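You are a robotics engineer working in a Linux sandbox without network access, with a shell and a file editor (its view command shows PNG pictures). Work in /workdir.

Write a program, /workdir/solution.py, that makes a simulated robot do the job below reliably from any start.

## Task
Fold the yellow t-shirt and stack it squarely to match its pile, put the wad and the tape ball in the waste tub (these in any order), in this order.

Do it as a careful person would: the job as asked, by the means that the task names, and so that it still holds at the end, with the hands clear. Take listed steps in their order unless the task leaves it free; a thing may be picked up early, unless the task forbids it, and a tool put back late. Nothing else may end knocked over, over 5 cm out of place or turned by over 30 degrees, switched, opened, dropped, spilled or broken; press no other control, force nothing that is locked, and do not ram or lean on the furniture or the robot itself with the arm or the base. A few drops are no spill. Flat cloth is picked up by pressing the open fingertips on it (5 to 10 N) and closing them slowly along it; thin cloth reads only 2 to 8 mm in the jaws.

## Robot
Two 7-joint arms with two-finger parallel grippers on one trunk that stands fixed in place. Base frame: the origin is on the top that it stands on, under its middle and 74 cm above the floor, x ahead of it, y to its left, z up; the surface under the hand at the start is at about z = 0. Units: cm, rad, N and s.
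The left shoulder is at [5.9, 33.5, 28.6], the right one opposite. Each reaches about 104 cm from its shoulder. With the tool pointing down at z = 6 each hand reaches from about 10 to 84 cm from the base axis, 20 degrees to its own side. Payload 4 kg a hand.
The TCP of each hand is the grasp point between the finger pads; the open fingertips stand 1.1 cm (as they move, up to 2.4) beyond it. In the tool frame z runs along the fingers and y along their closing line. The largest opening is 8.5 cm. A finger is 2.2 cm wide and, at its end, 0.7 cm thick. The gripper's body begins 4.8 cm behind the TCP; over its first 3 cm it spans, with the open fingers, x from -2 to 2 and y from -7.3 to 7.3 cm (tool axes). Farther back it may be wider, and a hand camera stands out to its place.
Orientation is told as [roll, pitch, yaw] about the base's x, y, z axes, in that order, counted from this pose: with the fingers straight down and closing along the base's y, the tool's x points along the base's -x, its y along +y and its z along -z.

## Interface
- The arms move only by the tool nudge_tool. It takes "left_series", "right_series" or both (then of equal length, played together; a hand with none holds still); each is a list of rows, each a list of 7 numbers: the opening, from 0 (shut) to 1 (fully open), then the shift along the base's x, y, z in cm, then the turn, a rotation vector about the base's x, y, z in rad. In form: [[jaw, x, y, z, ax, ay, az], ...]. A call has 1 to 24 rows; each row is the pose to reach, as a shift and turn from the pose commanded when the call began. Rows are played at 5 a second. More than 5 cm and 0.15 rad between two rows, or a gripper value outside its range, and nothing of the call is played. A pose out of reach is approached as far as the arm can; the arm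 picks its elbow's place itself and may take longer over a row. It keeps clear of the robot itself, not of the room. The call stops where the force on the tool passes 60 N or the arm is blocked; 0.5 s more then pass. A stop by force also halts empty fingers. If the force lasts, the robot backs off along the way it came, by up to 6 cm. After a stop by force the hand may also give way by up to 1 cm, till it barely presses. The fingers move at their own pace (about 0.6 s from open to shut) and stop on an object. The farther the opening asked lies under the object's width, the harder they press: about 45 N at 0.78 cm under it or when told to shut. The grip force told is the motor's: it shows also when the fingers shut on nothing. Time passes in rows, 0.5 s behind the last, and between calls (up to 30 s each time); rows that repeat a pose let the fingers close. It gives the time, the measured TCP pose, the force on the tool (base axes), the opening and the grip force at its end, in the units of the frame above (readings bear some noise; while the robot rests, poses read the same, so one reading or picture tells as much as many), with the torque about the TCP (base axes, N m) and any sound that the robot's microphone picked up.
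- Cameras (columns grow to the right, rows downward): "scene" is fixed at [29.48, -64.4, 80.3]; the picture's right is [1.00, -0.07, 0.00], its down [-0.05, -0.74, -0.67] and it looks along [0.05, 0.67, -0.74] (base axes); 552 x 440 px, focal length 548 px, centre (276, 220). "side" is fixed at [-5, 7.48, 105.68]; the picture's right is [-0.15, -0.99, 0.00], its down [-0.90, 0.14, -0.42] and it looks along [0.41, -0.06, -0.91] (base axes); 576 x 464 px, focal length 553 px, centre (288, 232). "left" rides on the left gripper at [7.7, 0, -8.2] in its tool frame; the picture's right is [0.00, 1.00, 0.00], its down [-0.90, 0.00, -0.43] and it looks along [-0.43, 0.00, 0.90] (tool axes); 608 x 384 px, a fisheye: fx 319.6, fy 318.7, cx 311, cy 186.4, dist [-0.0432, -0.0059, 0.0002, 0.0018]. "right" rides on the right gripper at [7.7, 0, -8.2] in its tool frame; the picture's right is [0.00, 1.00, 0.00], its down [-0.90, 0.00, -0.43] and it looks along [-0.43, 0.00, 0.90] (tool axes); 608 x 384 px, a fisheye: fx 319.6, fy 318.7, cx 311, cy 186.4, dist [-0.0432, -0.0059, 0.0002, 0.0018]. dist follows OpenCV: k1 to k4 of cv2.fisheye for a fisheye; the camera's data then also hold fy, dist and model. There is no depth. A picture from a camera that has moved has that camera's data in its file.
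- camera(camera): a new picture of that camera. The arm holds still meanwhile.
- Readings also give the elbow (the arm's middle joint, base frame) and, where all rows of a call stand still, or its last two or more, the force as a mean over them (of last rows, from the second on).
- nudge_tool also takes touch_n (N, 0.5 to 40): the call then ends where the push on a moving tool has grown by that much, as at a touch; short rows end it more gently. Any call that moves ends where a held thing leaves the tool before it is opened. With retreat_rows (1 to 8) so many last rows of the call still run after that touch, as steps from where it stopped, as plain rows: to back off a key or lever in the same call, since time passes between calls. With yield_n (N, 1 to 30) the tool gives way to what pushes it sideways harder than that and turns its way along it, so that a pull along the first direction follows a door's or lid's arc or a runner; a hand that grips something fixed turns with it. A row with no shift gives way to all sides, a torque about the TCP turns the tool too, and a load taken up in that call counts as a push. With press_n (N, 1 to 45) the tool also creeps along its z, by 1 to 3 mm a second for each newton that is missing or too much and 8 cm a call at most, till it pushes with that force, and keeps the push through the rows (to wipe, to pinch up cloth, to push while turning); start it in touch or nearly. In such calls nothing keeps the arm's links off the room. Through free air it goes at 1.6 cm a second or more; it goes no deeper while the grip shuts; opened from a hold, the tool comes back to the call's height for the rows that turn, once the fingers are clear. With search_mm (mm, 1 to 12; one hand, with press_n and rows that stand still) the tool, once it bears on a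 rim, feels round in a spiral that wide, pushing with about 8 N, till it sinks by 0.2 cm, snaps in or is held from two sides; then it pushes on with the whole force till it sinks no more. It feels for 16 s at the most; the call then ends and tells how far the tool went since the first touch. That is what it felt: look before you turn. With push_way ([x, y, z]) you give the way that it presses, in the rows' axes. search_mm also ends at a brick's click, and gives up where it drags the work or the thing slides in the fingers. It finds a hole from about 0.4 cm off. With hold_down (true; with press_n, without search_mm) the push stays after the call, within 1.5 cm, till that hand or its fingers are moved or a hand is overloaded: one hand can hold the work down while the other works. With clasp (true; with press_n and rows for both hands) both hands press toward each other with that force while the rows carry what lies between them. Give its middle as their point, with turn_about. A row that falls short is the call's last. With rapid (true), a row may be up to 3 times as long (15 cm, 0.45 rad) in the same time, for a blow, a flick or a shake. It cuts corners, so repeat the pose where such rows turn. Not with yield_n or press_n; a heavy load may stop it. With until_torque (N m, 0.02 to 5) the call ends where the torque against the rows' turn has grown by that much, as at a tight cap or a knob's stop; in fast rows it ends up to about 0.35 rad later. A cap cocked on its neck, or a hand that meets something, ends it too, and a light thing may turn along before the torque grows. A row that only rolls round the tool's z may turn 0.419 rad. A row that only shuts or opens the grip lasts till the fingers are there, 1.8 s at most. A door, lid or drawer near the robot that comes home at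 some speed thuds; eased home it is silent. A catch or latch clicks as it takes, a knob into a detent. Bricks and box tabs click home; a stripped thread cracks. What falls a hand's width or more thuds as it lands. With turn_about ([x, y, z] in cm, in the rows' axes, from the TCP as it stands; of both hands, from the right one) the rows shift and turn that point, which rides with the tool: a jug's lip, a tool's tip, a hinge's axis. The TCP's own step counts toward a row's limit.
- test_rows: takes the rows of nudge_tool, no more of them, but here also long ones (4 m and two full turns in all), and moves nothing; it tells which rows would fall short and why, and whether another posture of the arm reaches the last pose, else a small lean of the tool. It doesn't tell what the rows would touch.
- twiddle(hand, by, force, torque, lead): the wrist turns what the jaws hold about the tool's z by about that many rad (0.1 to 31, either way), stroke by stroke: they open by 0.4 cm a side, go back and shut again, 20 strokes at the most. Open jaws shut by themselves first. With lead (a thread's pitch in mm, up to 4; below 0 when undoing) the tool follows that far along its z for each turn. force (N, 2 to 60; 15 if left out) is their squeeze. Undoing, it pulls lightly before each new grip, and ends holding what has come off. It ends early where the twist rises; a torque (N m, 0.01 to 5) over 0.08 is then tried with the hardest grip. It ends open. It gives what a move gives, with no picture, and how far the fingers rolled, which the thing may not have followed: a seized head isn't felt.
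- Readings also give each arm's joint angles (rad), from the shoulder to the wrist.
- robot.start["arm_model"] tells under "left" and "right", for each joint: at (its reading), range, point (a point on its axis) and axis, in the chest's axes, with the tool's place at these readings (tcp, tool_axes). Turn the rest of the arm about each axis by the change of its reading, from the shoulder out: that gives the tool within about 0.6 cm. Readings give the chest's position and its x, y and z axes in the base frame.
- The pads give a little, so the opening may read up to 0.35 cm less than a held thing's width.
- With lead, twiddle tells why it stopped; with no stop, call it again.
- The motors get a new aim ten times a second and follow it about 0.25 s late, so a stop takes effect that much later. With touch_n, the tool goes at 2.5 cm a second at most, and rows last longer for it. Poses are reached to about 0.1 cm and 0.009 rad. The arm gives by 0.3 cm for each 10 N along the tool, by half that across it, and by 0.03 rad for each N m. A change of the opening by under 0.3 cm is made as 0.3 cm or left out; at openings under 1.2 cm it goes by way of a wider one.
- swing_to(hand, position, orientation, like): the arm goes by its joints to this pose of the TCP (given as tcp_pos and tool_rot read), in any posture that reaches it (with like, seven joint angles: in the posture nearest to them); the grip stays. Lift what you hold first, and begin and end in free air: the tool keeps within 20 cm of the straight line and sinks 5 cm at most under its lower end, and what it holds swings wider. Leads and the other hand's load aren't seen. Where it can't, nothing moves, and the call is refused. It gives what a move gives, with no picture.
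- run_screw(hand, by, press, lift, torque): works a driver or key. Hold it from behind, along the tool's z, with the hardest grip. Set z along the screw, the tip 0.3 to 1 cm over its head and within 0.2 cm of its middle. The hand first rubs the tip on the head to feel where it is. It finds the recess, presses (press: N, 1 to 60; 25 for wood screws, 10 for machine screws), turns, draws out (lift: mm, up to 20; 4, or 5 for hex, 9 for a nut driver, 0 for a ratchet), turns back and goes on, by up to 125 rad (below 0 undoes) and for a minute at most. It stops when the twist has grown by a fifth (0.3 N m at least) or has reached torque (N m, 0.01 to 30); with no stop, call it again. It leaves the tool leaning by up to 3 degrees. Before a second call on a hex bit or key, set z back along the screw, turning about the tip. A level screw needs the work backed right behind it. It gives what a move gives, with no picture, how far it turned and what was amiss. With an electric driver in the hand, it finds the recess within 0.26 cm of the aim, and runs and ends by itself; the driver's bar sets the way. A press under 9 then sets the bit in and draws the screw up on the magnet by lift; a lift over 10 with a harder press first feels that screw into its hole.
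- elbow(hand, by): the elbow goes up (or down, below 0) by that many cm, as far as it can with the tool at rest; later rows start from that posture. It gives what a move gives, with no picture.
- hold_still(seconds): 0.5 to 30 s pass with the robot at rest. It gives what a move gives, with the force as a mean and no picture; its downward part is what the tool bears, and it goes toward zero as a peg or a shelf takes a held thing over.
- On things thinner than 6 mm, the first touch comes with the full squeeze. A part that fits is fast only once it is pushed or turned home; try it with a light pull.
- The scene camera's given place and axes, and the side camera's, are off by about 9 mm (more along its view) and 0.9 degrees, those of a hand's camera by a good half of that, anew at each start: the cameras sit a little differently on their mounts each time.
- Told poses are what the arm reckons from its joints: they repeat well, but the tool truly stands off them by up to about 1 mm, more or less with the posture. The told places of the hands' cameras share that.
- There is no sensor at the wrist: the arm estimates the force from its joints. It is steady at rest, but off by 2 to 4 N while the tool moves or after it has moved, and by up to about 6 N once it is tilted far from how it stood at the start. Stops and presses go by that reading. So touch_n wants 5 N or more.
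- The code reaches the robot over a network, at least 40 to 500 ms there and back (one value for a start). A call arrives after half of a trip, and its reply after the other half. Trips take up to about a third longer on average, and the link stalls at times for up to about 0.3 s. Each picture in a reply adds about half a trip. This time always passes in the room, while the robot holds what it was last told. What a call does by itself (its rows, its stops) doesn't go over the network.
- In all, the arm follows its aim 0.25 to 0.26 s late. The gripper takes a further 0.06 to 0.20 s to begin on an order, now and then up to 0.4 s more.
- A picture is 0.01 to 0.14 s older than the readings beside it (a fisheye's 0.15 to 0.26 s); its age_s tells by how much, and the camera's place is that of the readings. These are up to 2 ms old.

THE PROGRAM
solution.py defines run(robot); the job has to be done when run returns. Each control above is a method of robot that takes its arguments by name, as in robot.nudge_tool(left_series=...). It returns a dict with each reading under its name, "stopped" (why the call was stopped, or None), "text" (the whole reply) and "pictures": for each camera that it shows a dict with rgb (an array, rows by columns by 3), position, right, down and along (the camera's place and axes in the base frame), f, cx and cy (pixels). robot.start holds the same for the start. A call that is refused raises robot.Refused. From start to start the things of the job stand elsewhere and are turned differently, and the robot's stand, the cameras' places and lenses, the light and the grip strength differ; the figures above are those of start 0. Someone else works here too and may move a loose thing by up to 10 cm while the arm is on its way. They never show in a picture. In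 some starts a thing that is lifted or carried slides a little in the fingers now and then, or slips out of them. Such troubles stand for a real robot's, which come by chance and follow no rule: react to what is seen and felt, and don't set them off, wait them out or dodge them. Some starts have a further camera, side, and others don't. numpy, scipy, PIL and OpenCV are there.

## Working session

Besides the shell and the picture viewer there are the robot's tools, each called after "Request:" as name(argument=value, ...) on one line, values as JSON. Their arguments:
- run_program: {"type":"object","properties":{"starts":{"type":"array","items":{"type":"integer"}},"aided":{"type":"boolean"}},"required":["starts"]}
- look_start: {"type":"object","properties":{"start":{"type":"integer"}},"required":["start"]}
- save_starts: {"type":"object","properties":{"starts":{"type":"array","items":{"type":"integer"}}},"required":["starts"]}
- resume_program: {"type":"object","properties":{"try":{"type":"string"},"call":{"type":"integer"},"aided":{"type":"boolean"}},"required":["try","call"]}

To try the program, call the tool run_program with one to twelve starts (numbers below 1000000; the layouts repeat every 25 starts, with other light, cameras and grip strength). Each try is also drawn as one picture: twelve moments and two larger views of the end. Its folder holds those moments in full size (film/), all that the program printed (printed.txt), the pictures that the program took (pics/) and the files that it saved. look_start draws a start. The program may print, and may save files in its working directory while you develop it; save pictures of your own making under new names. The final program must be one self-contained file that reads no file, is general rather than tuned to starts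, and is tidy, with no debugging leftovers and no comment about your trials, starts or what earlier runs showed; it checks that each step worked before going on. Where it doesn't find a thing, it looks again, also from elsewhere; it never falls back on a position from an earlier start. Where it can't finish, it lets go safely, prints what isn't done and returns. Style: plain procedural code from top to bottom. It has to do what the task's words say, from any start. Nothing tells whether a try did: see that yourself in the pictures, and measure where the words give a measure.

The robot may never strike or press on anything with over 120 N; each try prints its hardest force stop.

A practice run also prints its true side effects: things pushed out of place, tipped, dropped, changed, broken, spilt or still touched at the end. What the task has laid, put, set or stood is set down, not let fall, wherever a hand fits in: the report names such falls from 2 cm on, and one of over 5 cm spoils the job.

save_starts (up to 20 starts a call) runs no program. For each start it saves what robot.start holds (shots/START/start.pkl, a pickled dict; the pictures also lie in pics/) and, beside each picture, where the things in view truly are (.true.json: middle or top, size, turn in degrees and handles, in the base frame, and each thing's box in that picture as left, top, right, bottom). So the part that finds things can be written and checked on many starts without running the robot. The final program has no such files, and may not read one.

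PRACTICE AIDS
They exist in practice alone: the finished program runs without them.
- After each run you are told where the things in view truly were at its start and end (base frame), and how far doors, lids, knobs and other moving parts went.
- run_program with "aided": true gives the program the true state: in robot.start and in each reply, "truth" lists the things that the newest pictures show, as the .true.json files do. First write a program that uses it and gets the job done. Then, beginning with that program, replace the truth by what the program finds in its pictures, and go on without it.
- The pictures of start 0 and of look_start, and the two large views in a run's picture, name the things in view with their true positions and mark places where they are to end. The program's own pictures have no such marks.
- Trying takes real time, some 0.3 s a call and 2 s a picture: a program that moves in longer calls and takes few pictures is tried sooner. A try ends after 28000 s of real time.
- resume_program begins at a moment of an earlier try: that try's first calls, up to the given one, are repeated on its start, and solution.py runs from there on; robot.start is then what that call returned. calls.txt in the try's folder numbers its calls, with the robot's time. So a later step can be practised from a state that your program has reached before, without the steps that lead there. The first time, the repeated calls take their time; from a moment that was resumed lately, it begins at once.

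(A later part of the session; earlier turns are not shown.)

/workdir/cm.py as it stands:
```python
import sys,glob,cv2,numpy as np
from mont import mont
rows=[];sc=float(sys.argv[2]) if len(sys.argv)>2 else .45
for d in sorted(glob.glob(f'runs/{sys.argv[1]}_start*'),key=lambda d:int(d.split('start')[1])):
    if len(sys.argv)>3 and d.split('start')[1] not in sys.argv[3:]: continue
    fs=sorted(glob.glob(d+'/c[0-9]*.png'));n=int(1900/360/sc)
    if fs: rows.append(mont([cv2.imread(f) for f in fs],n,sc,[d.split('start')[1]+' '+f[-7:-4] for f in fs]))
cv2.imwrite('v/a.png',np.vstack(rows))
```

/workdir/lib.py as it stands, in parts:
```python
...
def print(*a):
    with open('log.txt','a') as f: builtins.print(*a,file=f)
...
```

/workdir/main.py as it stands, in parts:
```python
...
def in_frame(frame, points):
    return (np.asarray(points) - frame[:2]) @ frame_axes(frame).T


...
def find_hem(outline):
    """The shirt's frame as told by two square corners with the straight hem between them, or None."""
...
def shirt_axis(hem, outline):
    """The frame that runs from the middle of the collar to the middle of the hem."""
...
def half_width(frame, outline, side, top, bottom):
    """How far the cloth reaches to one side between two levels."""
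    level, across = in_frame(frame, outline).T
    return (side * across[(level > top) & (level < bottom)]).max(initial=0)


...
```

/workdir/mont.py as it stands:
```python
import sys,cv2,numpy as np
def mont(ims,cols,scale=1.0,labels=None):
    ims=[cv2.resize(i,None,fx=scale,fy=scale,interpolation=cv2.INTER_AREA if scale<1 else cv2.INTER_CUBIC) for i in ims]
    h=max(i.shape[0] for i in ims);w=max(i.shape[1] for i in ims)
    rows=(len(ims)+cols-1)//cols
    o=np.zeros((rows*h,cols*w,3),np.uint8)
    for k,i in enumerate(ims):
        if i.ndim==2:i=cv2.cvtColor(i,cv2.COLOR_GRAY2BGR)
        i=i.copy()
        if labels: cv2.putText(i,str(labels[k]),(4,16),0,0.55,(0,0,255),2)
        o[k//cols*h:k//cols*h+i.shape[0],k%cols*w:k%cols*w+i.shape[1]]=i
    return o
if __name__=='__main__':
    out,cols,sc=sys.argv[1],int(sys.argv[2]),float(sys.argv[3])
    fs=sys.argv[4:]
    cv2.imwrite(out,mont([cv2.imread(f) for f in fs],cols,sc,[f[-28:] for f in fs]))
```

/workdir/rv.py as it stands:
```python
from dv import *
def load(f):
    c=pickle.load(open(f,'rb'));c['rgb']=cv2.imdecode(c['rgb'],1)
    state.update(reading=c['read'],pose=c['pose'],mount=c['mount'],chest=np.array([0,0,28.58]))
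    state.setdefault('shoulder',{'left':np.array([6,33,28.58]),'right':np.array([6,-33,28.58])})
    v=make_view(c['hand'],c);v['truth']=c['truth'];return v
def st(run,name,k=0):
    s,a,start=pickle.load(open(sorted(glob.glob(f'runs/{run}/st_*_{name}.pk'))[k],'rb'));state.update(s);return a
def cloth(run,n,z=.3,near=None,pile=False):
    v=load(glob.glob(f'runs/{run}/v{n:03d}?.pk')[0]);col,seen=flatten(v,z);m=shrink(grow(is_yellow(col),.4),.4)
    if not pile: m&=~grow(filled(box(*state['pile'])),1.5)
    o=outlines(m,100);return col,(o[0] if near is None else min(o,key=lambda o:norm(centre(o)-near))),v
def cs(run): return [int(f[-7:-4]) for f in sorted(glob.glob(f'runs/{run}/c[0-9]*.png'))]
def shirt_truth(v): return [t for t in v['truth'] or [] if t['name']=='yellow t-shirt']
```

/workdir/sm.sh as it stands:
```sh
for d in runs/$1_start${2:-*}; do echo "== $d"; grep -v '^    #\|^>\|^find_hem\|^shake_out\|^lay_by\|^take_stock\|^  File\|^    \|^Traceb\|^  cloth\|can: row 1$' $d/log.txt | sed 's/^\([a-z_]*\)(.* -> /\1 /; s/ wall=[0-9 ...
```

Request:
run_program(starts=[0,1,8,11,13,16], aided=true)

```text
start 0: the program ran to its end; ended at 486 s after 132 calls; force stops 0; side effects: none; picture: runs/024_start0/film.png
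truly, at the start (base frame, cm): yellow t-shirt middle [31.3, -27.7, 3.2], its own corners (two of the hem, then the upper outer ends) [[23.4, -28.6, 0.1], [30.6, -27.4, 0.1], [36.9, -37.2, 0.1], [25.3, -20.4, 0.1]], the middle of its top edge [39.8, -29.4, 0.5], 20% lying open; wad middle [47.7, 5.3, 1.8], turned 180.0 degrees; waste tub top [33.0, 42.7, 0.4], turned -90.0 degrees; tape ball middle [47.2, 31.3, 1.7], turned 174.0 degrees; folded yellow t-shirt middle [25.5, 18.2, 3.1], turned -92.0 degrees; folded yellow t-shirt middle [25.3, 18.3, 1.0], turned -95.0 degrees; waste tub middle [33.0, 42.7, 3.0], turned -90.0 degrees; returned parcel middle [67.6, -18.0, 3.8], turned -89.0 degrees; returned parcel middle [67.6, 10.0, 3.0], turned -91.0 degrees; returned parcel middle [67.6, 37.0, 5.0], turned -88.0 degrees
truly, at the end (base frame, cm): yellow t-shirt middle [24.7, 18.5, 5.5], its own corners (two of the hem, then the upper outer ends) [[32.6, 25.1, 4.9], [31.5, 10.3, 4.9], [27.5, 10.3, 6.0], [25.9, 23.1, 5.7]], the middle of its top edge [36.8, 19.1, 4.3], 31% lying open; wad middle [35.9, 42.3, 2.2], turned 177.0 degrees; waste tub top [33.0, 42.7, 0.4], turned -90.0 degrees; tape ball middle [29.5, 42.3, 2.1], turned 169.0 degrees; waste tub middle [33.0, 42.7, 3.0], turned -90.0 degrees; folded yellow t-shirt middle [25.5, 18.2, 3.1], turned -92.0 degrees; returned parcel middle [67.6, -45.0, 2.8], turned -88.0 degrees; returned parcel middle [67.6, -18.0, 3.8], turned -89.0 degrees; folded yellow t-shirt middle [25.3, 18.3, 1.0], turned -95.0 degrees; returned parcel middle [67.6, 37.0, 5.0], turned -88.0 degrees; green shorts middle [25.0, -64.2, 4.0], its own corners (two of the hem, then the upper outer ends) [[30.7, -82.6, 3.3], [32.3,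 -80.8, 4.2], [40.3, -69.4, 3.3], [40.3, -70.5, 4.3]], the middle of its top edge [41.1, -51.5, 4.9], 33% lying open; folded green shorts middle [27.4, -66.9, 2.4], turned -89.0 degrees; folded green shorts middle [25.4, -67.2, 0.8], turned -91.0 degrees

start 1: the program ran to its end; ended at 496 s after 133 calls; force stops 0; side effects: none; picture: runs/024_start1/film.png
truly, at the start (base frame, cm): yellow t-shirt middle [34.8, 1.6, 3.2], its own corners (two of the hem, then the upper outer ends) [[26.8, 1.8, 0.1], [34.1, 2.0, 0.1], [38.8, -8.7, 0.1], [30.0, 9.7, 0.1]], the middle of its top edge [42.9, -1.4, 0.5], 20% lying open; wad middle [57.2, 33.8, 1.8], turned -113.0 degrees; waste tub top [38.0, 72.7, 0.4], turned -90.0 degrees; tape ball middle [62.6, 46.0, 1.7], turned 3.0 degrees; folded yellow t-shirt middle [19.6, 51.5, 3.1], turned -81.0 degrees; folded yellow t-shirt middle [19.6, 52.4, 1.0], turned -83.0 degrees; waste tub middle [38.0, 72.7, 3.0], turned -90.0 degrees; green shorts middle [30.1, -34.2, 4.0], its own corners (two of the hem, then the upper outer ends) [[35.7, -52.6, 3.3], [37.3, -50.8, 4.2], [45.3, -39.5, 3.3], [45.3, -40.5, 4.3]], the middle of its top edge [46.1, -21.5, 4.9], 33% lying open; returned parcel middle [72.6, 12.0, 3.8], turned -89.0 degrees
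truly, at the end (base frame, cm): yellow t-shirt middle [19.1, 51.3, 5.5], its own corners (two of the hem, then the upper outer ends) [[26.7, 60.0, 4.7], [27.4, 46.1, 5.4], [24.4, 44.0, 6.0], [21.1, 54.4, 5.4]], the middle of its top edge [31.1, 53.0, 4.1], 31% lying open; wad middle [40.9, 72.2, 2.2], turned -112.0 degrees; waste tub top [38.0, 72.7, 0.4], turned -90.0 degrees; tape ball middle [34.3, 72.4, 2.1], turned 1.0 degrees; green shorts middle [30.1, -34.2, 4.0], its own corners (two of the hem, then the upper outer ends) [[35.7, -52.6, 3.3], [37.3, -50.8, 4.2], [45.3, -39.5, 3.3], [45.3, -40.5, 4.3]], the middle of its top edge [46.1, -21.5, 4.9], 33% lying open; folded green shorts middle [32.4, -36.9, 2.4], turned -89.0 degrees; folded green shorts middle [30.5, -37.2, 0.8], turned -91.0 degrees; waste tub middle [38.0, 72.7, 3.0], turned -90.0 degrees; returned parcel middle [72.6, -42.0, 5.5], turned -91.0 degrees; folded yellow t-shirt middle [19.6, 51.5, 3.1], turned -81.0 degrees; folded yellow t-shirt middle [19.6, 52.4, 1.0], turned -83.0 degrees; returned parcel middle [72.6, -15.0, 2.8], turned -88.0 degrees; returned parcel middle [72.6, 67.0, 5.0], turned -88.0 degrees

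start 8: the program ran to its end; ended at 719 s after 135 calls; force stops 0; side effects: none; picture: runs/024_start8/film.png
truly, at the start (base frame, cm): yellow t-shirt middle [38.6, -34.3, 3.2], its own corners (two of the hem, then the upper outer ends) [[30.8, -35.7, 0.1], [37.9, -34.1, 0.1], [44.6, -43.6, 0.1], [32.2, -27.3, 0.1]], the middle of its top edge [47.2, -35.6, 0.5], 21% lying open; wad middle [47.3, 10.3, 1.8], turned -165.0 degrees; waste tub top [38.0, 37.7, 0.4], turned -90.0 degrees; tape ball middle [59.7, 18.8, 1.7], turned 20.0 degrees; waste tub middle [38.0, 37.7, 3.0], turned -90.0 degrees; returned parcel middle [72.6, -23.0, 3.8], turned -89.0 degrees; folded yellow t-shirt middle [21.4, 11.7, 3.1], turned -105.0 degrees; folded yellow t-shirt middle [21.2, 11.9, 1.0], turned -107.0 degrees; returned parcel middle [72.6, 32.0, 5.0], turned -88.0 degrees; returned parcel middle [72.6, 5.0, 3.0], turned -91.0 degrees; returned parcel middle [72.6, -50.0, 2.8], turned -88.0 degrees
truly, at the end (base frame, cm): yellow t-shirt middle [35.6, -16.1, 0.5], its own corners (two of the hem, then the upper outer ends) [[50.7, 5.4, 0.2], [60.2, -24.9, 0.2], [33.4, -34.4, 0.6], [21.6, -1.0, 0.1]], the middle of its top edge [16.7, -21.9, 0.3], 91% lying open; wad middle [47.3, 10.3, 1.8], turned -165.0 degrees; waste tub top [38.0, 37.7, 0.4], turned -90.0 degrees; tape ball middle [59.7, 18.8, 1.7], turned 20.0 degrees; returned parcel middle [72.6, -23.0, 3.8], turned -89.0 degrees; returned parcel middle [72.6, 5.0, 3.0], turned -91.0 degrees; folded yellow t-shirt middle [21.4, 11.7, 3.1], turned -105.0 degrees; returned parcel middle [72.6, -50.0, 2.8], turned -88.0 degrees; folded yellow t-shirt middle [21.2, 11.9, 1.0],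 turned -107.0 degrees; returned parcel middle [72.6, 32.0, 5.0], turned -88.0 degrees; waste tub middle [38.0, 37.7, 3.0], turned -90.0 degrees
(trouble)
RuntimeError: the shirt does not come to lie flat

start 11: the program ran to its end; ended at 472 s after 130 calls; force stops 0; side effects: none; picture: runs/024_start11/film.png
truly, at the start (base frame, cm): yellow t-shirt middle [39.0, -19.1, 3.2], its own corners (two of the hem, then the upper outer ends) [[31.2, -20.5, 0.1], [38.3, -18.8, 0.1], [45.1, -28.2, 0.1], [32.5, -12.1, 0.1]], the middle of its top edge [47.6, -20.2, 0.5], 21% lying open; wad middle [56.7, 39.1, 1.8], turned 158.0 degrees; waste tub top [38.0, 52.7, 0.4], turned -90.0 degrees; tape ball middle [47.0, 23.1, 1.7], turned 85.0 degrees; waste tub middle [38.0, 52.7, 3.0], turned -90.0 degrees; folded yellow t-shirt middle [25.5, 25.7, 3.1], turned -85.0 degrees; folded yellow t-shirt middle [25.6, 26.3, 1.0], turned -88.0 degrees; returned parcel middle [72.6, 47.0, 5.0], turned -88.0 degrees; returned parcel middle [72.6, -8.0, 3.8], turned -89.0 degrees; returned parcel middle [72.6, 20.0, 3.0], turned -91.0 degrees
truly, at the end (base frame, cm): yellow t-shirt middle [24.3, 25.5, 5.5], its own corners (two of the hem, then the upper outer ends) [[31.7, 31.8, 4.7], [29.5, 20.0, 6.0], [27.6, 19.6, 6.0], [28.1, 29.7, 6.4]], the middle of its top edge [37.3, 26.8, 4.1], 31% lying open; wad middle [40.7, 51.9, 2.2], turned 161.0 degrees; waste tub top [38.1, 52.2, 0.4], turned -91.0 degrees; tape ball middle [34.5, 51.9, 2.1], turned 87.0 degrees; waste tub middle [38.1, 52.2, 3.0], turned -91.0 degrees; green shorts middle [30.0, -54.2, 4.0], its own corners (two of the hem, then the upper outer ends) [[35.7, -72.6, 3.3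], [37.3, -70.8, 4.2], [45.3, -59.5, 3.3], [45.3, -60.5, 4.3]], the middle of its top edge [46.1, -41.5, 4.9], 33% lying open; folded green shorts middle [32.4, -56.9, 2.4], turned -89.0 degrees; folded green shorts middle [30.4, -57.2, 0.8], turned -91.0 degrees; folded yellow t-shirt middle [25.5, 25.7, 3.1], turned -85.0 degrees; returned parcel middle [72.6, -35.0, 2.8], turned -88.0 degrees; folded yellow t-shirt middle [25.6, 26.3, 1.0], turned -88.0 degrees; returned parcel middle [72.6, -8.0, 3.8], turned -89.0 degrees; returned parcel middle [72.6, 47.0, 5.0], turned -88.0 degrees; returned parcel middle [72.6, -62.0, 5.5], turned -91.0 degrees

start 13: the program ran to its end; ended at 540 s after 142 calls; force stops 0; side effects: none; picture: runs/024_start13/film.png
truly, at the start (base frame, cm): yellow t-shirt middle [9.3, -12.2, 3.2], its own corners (two of the hem, then the upper outer ends) [[3.4, -6.9, 0.1], [9.1, -11.5, 0.1], [5.7, -22.7, 0.1], [11.0, -2.9, 0.1]], the middle of its top edge [13.5, -19.8, 0.5], 21% lying open; wad middle [42.3, 15.0, 1.8], turned -69.0 degrees; waste tub top [57.1, 38.7, 0.4], turned -135.0 degrees; tape ball middle [48.6, 0.7, 1.7], turned 28.0 degrees; returned parcel middle [58.4, -8.9, 3.0], turned -136.0 degrees; folded yellow t-shirt middle [31.0, 33.1, 3.1], turned -138.0 degrees; returned parcel middle [38.6, -28.7, 3.8], turned -134.0 degrees; folded yellow t-shirt middle [30.9, 33.2, 1.0], turned -141.0 degrees; waste tub middle [57.1, 38.7, 3.0], turned -135.0 degrees; returned parcel middle [77.5, 10.2, 5.0], turned -133.0 degrees
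truly, at the end (base frame, cm): yellow t-shirt middle [30.3, 34.3, 5.3], its own corners (two of the hem, then the upper outer ends) [[37.4, 36.2, 6.4], [26.5, 23.1, 0.2], [29.4, 26.2, 5.6], [33.5, 35.5, 6.2]], the middle of its top edge [40.3, 25.6, 4.1], 34% lying open; wad middle [58.8, 36.3, 2.2], turned -71.0 degrees; waste tub top [57.0, 38.7, 0.4], turned -135.0 degrees; tape ball middle [54.2, 41.3, 2.1], turned 27.0 degrees; returned parcel middle [38.6, -28.7, 3.8], turned -134.0 degrees; waste tub middle [57.0, 38.7, 3.0], turned -135.0 degrees; returned parcel middle [58.4, -8.9, 3.0], turned -136.0 degrees; folded yellow t-shirt middle [31.0, 33.1, 3.1], turned -138.0 degrees; folded yellow t-shirt middle [30.9, 33.2, 1.0], turned -141.0 degrees; returned parcel middle [77.5, 10.2, 5.0], turned -133.0 degrees; returned parcel middle [19.5, -47.8, 2.8], turned -133.0 degrees

start 16: the program ran to its end; ended at 223 s after 65 calls; force stops 0; side effects: none; picture: runs/024_start16/film.png
truly, at the start (base frame, cm): yellow t-shirt middle [34.4, -34.3, 3.2], its own corners (two of the hem, then the upper outer ends) [[26.5, -35.2, 0.1], [33.7, -34.0, 0.1], [40.0, -43.8, 0.1], [28.4, -26.9, 0.1]], the middle of its top edge [42.9, -36.0, 0.5], 20% lying open; wad middle [52.4, 2.5, 1.8], turned 148.0 degrees; waste tub top [33.0, 37.7, 0.4], turned -90.0 degrees; tape ball middle [55.0, 20.8, 1.7], turned 157.0 degrees; folded yellow t-shirt middle [27.5, 16.7, 3.1], turned -113.0 degrees; returned parcel middle [67.6, -23.0, 3.8], turned -89.0 degrees; folded yellow t-shirt middle [27.3, 17.5, 1.0], turned -115.0 degrees; waste tub middle [33.0, 37.7, 3.0], turned -90.0 degrees; returned parcel middle [67.6, 32.0, 5.0], turned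 -88.0 degrees; returned parcel middle [67.6, 5.0, 3.0], turned -91.0 degrees; returned parcel middle [67.6, -50.0, 2.8], turned -88.0 degrees
truly, at the end (base frame, cm): yellow t-shirt middle [26.5, -18.3, 0.6], its own corners (two of the hem, then the upper outer ends) [[45.3, -31.1, 2.0], [30.7, -44.0, 0.6], [8.9, -23.0, 0.7], [24.9, -7.4, 2.0]], the middle of its top edge [15.4, -1.8, 0.2], 75% lying open; wad middle [52.4, 2.5, 1.8], turned 148.0 degrees; waste tub top [33.0, 37.7, 0.4], turned -90.0 degrees; tape ball middle [55.0, 20.8, 1.7], turned 157.0 degrees; folded yellow t-shirt middle [27.5, 16.7, 3.1], turned -113.0 degrees; folded yellow t-shirt middle [27.3, 17.5, 1.0], turned -115.0 degrees; waste tub middle [33.0, 37.7, 3.0], turned -90.0 degrees; green shorts middle [25.0, -69.2, 4.0], its own corners (two of the hem, then the upper outer ends) [[30.7, -87.6, 3.3], [32.3, -85.8, 4.2], [40.3, -74.4, 3.3], [40.3, -75.5, 4.3]], the middle of its top edge [41.1, -56.5, 4.9], 33% lying open; folded green shorts middle [27.4, -71.9, 2.4], turned -89.0 degrees; folded green shorts middle [25.4, -72.2, 0.8], turned -91.0 degrees; returned parcel middle [67.6, 32.0, 5.0], turned -88.0 degrees; returned parcel middle [67.6, -50.0, 2.8], turned -88.0 degrees; returned parcel middle [67.6, 5.0, 3.0], turned -91.0 degrees; returned parcel middle [67.6, -77.0, 5.5], turned -91.0 degrees; returned parcel middle [67.6, -23.0, 3.8], turned -89.0 degrees
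Error(trouble)
RuntimeError: a hand cannot get to its place
```

```bash
cd /workdir; sed -i "s/\^take_stock/^take_stock\\\\|^see_tub\\\\|^see_litter\\\\|^put_in_tub\\\\|^see_pile\\\\|STOP\\\\|^carry.*True\\\\|^pick_up.*True\\\\|^lies_in_tub.*True/; s/ | cut -c1-170/ | cut -c1-120/" sm.sh; bash sm.sh 024; python cm.py 024 0.5
```

```text
== runs/024_start0
best_place [ 10.58 -31.1 0.3 ] #12;pinch True #17 [0.24, 0.4];lies_flat False #26;best_place [14.19 0.27 -0.71] #26;pinch True #32 [0.28, 0.36];lies_flat True #42;spread_shirt [13.62 0.16 -0.7 ] #42;pinch True #47 [0.48, 0.24];fold_side True #54;pinch True #59 [0.2, 0.28];fold_side True #66;pinch True #71 [0.44, 0.24];fold_hem_up [23.51 -9.03 -0.67] #77;scoop<5> -> True #88 [0.84, 0.72];turn_onto_pile True #92;covers_pile True #96; ! stopped in row 2 (left hand): the force on the tool changed by as much as was asked; the commanded pose now lies on t; ! stopped in row 2 (left hand): the force on the tool changed by as much as was asked; the commanded pose now lies on t;END wall 1045;
== runs/024_start1
best_place [14.05 2.9 -0.01] #11;pinch True #16 [0.53, 0.46];lies_flat False #25;best_place [11.32 0.36 0.26] #25;pinch True #30 [0.61, 0.34];lies_flat True #39;spread_shirt [11.83 -0.61 0.27] #39;pinch True #44 [0.57, 0.49];fold_side True #51;pinch True #57 [0.3, 0.34];fold_side True #64;pinch True #69 [0.72, 0.23];fold_hem_up [24.67 2.46 0.26] #75;scoop<5> -> True #86 [0.8, 0.8]; ! right hand OOR: row 3 (row 3: the arm would meet the robot's body; short by 1.4 cm and 0.087 rad);turn_onto_pile True #94;covers_pile True #99; ! stopped in row 2 (left hand): the force on the tool changed by as much as was asked; the commanded pose now lies on t;END wall 1045;
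== runs/024_start11
best_place [14.07 -6.56 0.04] #11;pinch True #16 [0.23, 0.32];lies_flat False #25;best_place [11.65 -1.07 -0.27] #25;pinch True #31 [0.49, 0.65];lies_flat True #40;spread_shirt [11.45 -1.96 -0.25] #40;pinch True #46 [0.52, 0.32];fold_side True #53;pinch True #58 [0.52, 0.23];fold_side True #66;pinch True #71 [0.49, 0.29];fold_hem_up [23.74 -5.95 -0.24] #77;scoop<5> -> True #88 [0.72, 0.68];turn_onto_pile True #92;covers_pile True #96;END wall 1015;
== runs/024_start13
best_place [33. 22. -1.92] #12;pinch True #17 [0.36, 0.48];lies_flat False #27;best_place [35.57 14.67 -2.12] #27;pinch True #33 [0.6, 0.53];lies_flat True #43;spread_shirt [34.55 15.28 -2.11] #43;pinch True #48 [0.48, 0.4];fold_side True #55;pinch True #61 [0.72, 0.48];fold_side True #68; ! left hand OOR: row 7 (row 7: the arm would meet the other arm; short by 0.3 cm and 0.035 rad);pinch True #74 [0.16, 0.32];fold_hem_up [27.41 2.95 -2.15] #81;scoop<5> -> True #94 [0.84, 0.68];turn_onto_pile True #98;covers_pile True #102;END wall 1132;
== runs/024_start16
best_place [ 9.84 -32.95 0.26] #12;pinch True #17 [0.36, 0.48];lies_flat False #26;best_place [14. -1. -0.87] #26;pinch True #31 [0.56, 0.24];lies_flat True #40;spread_shirt [14.3 -0.52 -0.88] #40;pinch True #45 [0.56, 0.24];fold_side True #52; ! refused swing_to it found no way there; nothing moved; ! refused swing_to it found no way there; nothing moved; ! refused swing_to it found no way there; nothing moved; ! refused swing_to it found no way there; nothing moved; ! refused swing_to it found no way there; nothing moved; ! refused swing_to it found no way there; nothing moved;RuntimeError: a hand cannot get to its place;;END wall 573;
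== runs/024_start8
best_place [ 13.34 -26.95 0.26] #12;pinch True #17 [0.62, 0.47];lies_flat False #26;best_place [ 13.49 -22.28 0.29] #26;pinch True #31 [0.39, 0.51];lies_flat False #42;best_place [ 13.49 -22.28 0.29] #42;pinch True #48 [0.39, 0.74];lies_flat False #59;best_place [ 13.49 -22.28 0.29] #59;pinch True #65 [0.39, 0.39];lies_flat False #76;best_place [ 13.49 -22.28 0.29] #76;pinch True #82 [0.39, 0.59];lies_flat False #93;best_place [ 13.49 -22.28 0.29] #93;pinch True #98 [0.39, 0.55];lies_flat False #109;best_place [ 13.49 -22.28 0.29] #109;pinch True #114 [0.59, 0.62];lies_flat False #125;best_place [ 13.49 -22.28 0.29] #125;pinch True #131 [0.51, 0.39];RuntimeError: the shirt does not come to lie flat;;END wall 1536;
```

View /workdir/v/a.png

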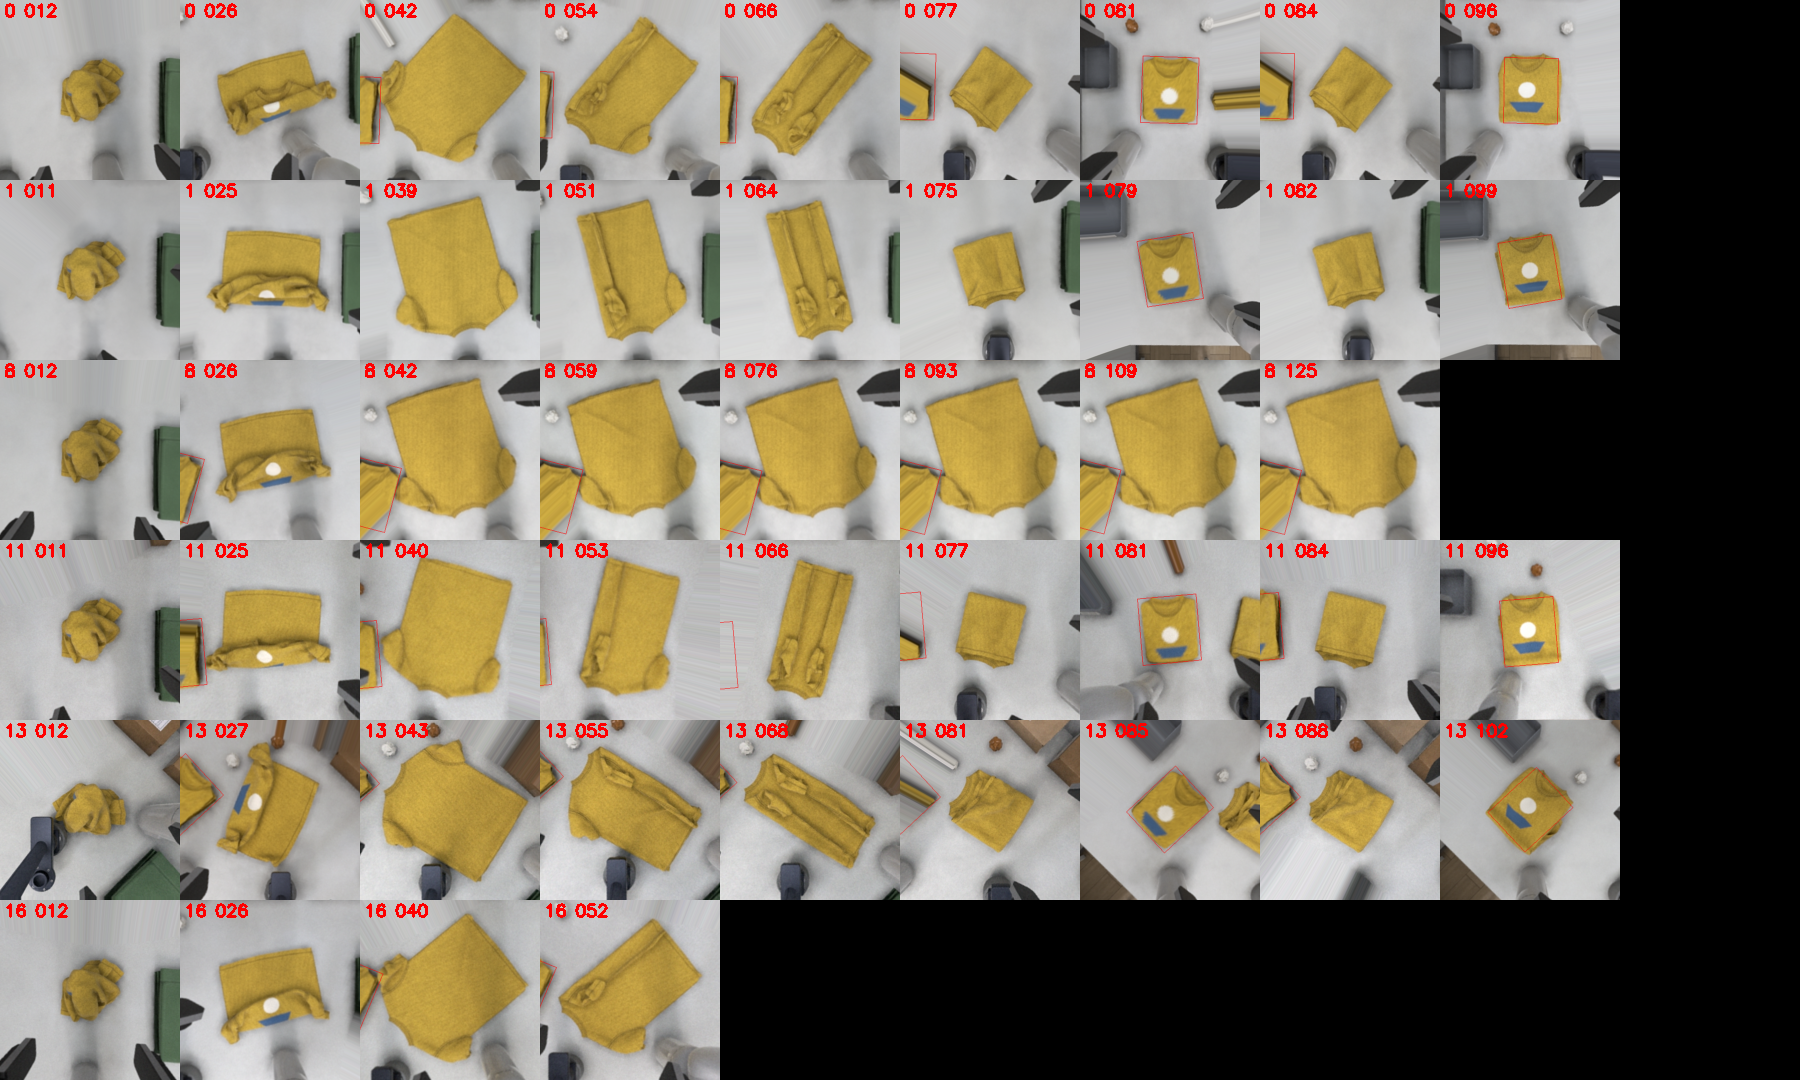

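```bash
cd /workdir && ls runs/024_start0/film | tr '\n' ' '; python mont.py v/a.png 4 1.3 runs/024_start0/c096.png runs/024_start1/c099.png runs/024_start11/c096.png runs/024_start13/c102.png runs/024_start13/c068.png runs/024_start13/c081.png runs/024_start8/c042.png runs/024_start11/c077.png; grep -B6 -m1 refused runs/024_start16/log.txt | cut -c1-180; python - <<'EOF'
from rv import *
st('024_start8','spread_shirt')
for n in (42,59):
    col,o,v=cloth('024_start8',n);hem,w=find_hem(o);fr=shirt_axis(hem,o)
    print(hem,fr,in_frame(fr,o)[:,0].min(),np.array([[half_width(fr, o, side, level - 1, level + 1) for side in (1, -1)] for level in (SLEEVE_LEVEL, 24, 30, 36, 41)]).T)
EOF
```

```text
00_0s.png 01_22s.png 02_57s.png 03_75s.png 04_113s.png 05_149s.png 06_175s.png 07_221s.png 08_278s.png 09_334s.png 10_420s.png 11_486s.png     #50 swing 0 t=201 | [ 13.9 -15.3  45.2] F[0. 1. 0.] w3.04 e[  7. -42.  70.] j7 -1.9
    #51 nudge 1 t=202 | [44.  33.  20.4] F[-0. -1. -1.] w3.04 e[18. 33. 69.] j7 0.0 | [ 13.9 -15.3  45.1] F[ 0. -0.  0.] w8.53 e[  8. -43.  70.] j7 -1.9
  cloth #52 rect [ 24.6 -21.6] 39 [31.1 43.4] area 1095
fold_side([14.3  -0.52 -0.88], 1) -> True #52 wall=555
> fold_side at #52
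    #53 swing 0 t=209 | [ 29.9 -41.5  16.4] F[ 0.  0. -0.] w8.53 e[ 10. -35.  70.] j7 -0.5
   ! refused swing_to it found no way there; nothing moved
[ 12.99 -22.79   0.29] [ 13.22 -23.53   0.31] 1.9615281621690364 [[19.63 16.46 16.41 16.22 16.01]
 [18.01 15.84 15.9  15.71 15.86]]
[ 13.28 -22.38   0.29] [ 13.5  -23.09   0.31] 2.3560724219419393 [[18.47 16.66 16.51 16.23 15.87]
 [17.9  15.66 15.69 15.5  15.54]]
```

View /workdir/v/a.png

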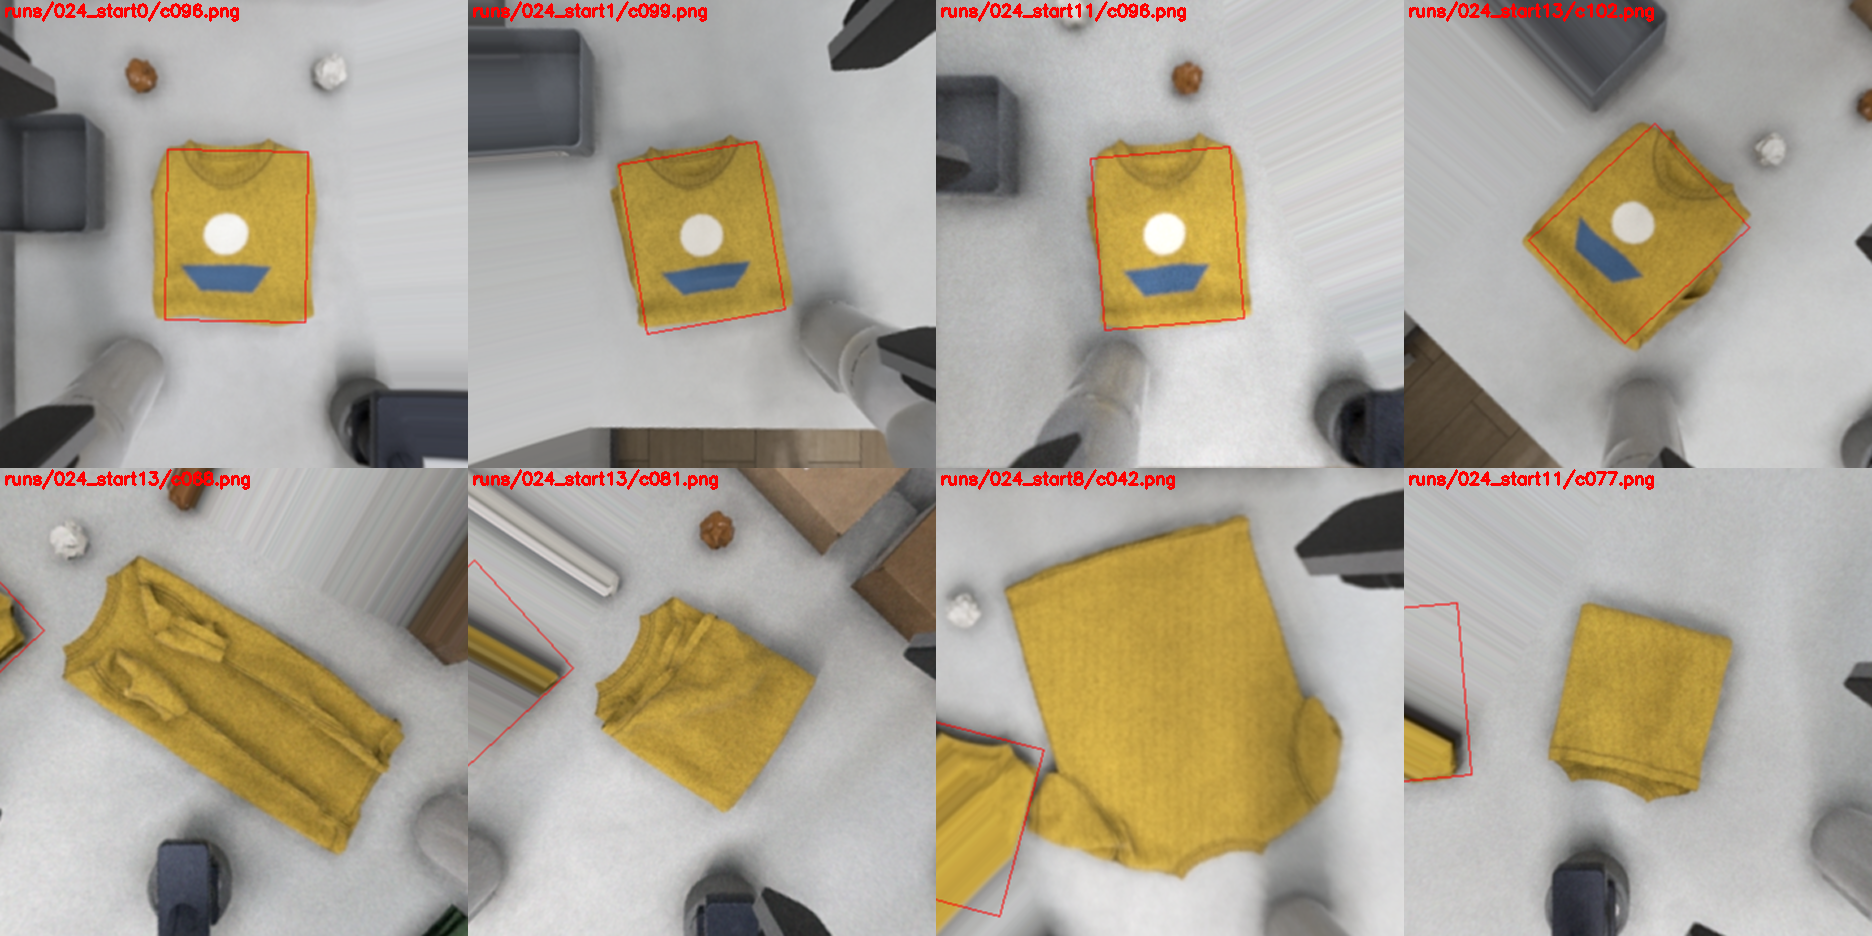

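```bash
cd /workdir && python - <<'EOF'
import cv2,glob,pickle,numpy as np
from mont import mont
im=cv2.imread('runs/024_start0/film.png');print(im.shape,cv2.imread('runs/024_start0/film/11_486s.png').shape)
for n in (0,1,11,13):
    for f in sorted(glob.glob(f'runs/024_start{n}/v*.pk'))[::-1]:
        T=pickle.load(open(f,'rb'))['truth'] or []
        t=[t for t in T if t['name']=='yellow t-shirt']
        if t: print(n,t[0]);break
print([t for t in T if t['name'].startswith('folded yel')])
cv2.imwrite('v/a.png',im[-(im.shape[0]*2//5):])
EOF
```

```text
(1000, 1280, 3) (400, 640, 3)
0 {'name': 'yellow t-shirt', 'centre': [24.7, 18.5, 5.5], 'corners': [[15.4, 9.0, 6.7], [35.4, 8.6, 4.2], [36.6, 26.9, 4.6], [15.0, 28.1, 6.2]], 'top_z': 7.7, 'own_corners': [[32.6, 25.1, 4.9], [31.5, 10.3, 4.9], [27.5, 10.3, 6.0], [25.9, 23.1, 5.7]], 'lies_open': 0.31, 'neck': [36.8, 19.1, 4.3]}
1 {'name': 'yellow t-shirt', 'centre': [19.1, 51.3, 5.5], 'corners': [[11.4, 40.4, 7.1], [31.7, 44.1, 4.4], [28.7, 62.6, 4.9], [8.5, 59.5, 5.3]], 'top_z': 7.4, 'own_corners': [[26.7, 60.0, 4.7], [27.4, 46.1, 5.4], [24.4, 44.0, 6.0], [21.1, 54.4, 5.4]], 'lies_open': 0.31, 'neck': [31.1, 53.0, 4.1]}
11 {'name': 'yellow t-shirt', 'centre': [24.3, 25.5, 5.5], 'corners': [[15.8, 15.6, 5.0], [37.2, 17.9, 4.3], [35.5, 35.2, 4.3], [14.0, 33.5, 5.9]], 'top_z': 7.8, 'own_corners': [[31.7, 31.8, 4.7], [29.5, 20.0, 6.0], [27.6, 19.6, 6.0], [28.1, 29.7, 6.4]], 'lies_open': 0.31, 'neck': [37.3, 26.8, 4.1]}
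13 {'name': 'yellow t-shirt', 'centre': [30.3, 34.3, 5.3], 'corners': [[16.3, 33.7, 5.8], [33.3, 19.1, 5.3], [45.7, 32.6, 3.3], [30.3, 47.7, 4.7]], 'top_z': 7.9, 'own_corners': [[37.4, 36.2, 6.4], [26.5, 23.1, 0.2], [29.4, 26.2, 5.6], [33.5, 35.5, 6.2]], 'lies_open': 0.34, 'neck': [40.3, 25.6, 4.1]}
[{'name': 'folded yellow t-shirt', 'centre': [31.0, 33.1, 3.1], 'size': [18.9, 22.9, 2.1], 'yaw': -138.0, 'tilt': 0, 'foot_top_z': [2.1, 4.2]}, {'name': 'folded yellow t-shirt', 'centre': [30.9, 33.2, 1.0], 'size': [18.9, 22.9, 2.1], 'yaw': -141.0, 'tilt': 0, 'foot_top_z': [-0.2, 2.2]}]
```

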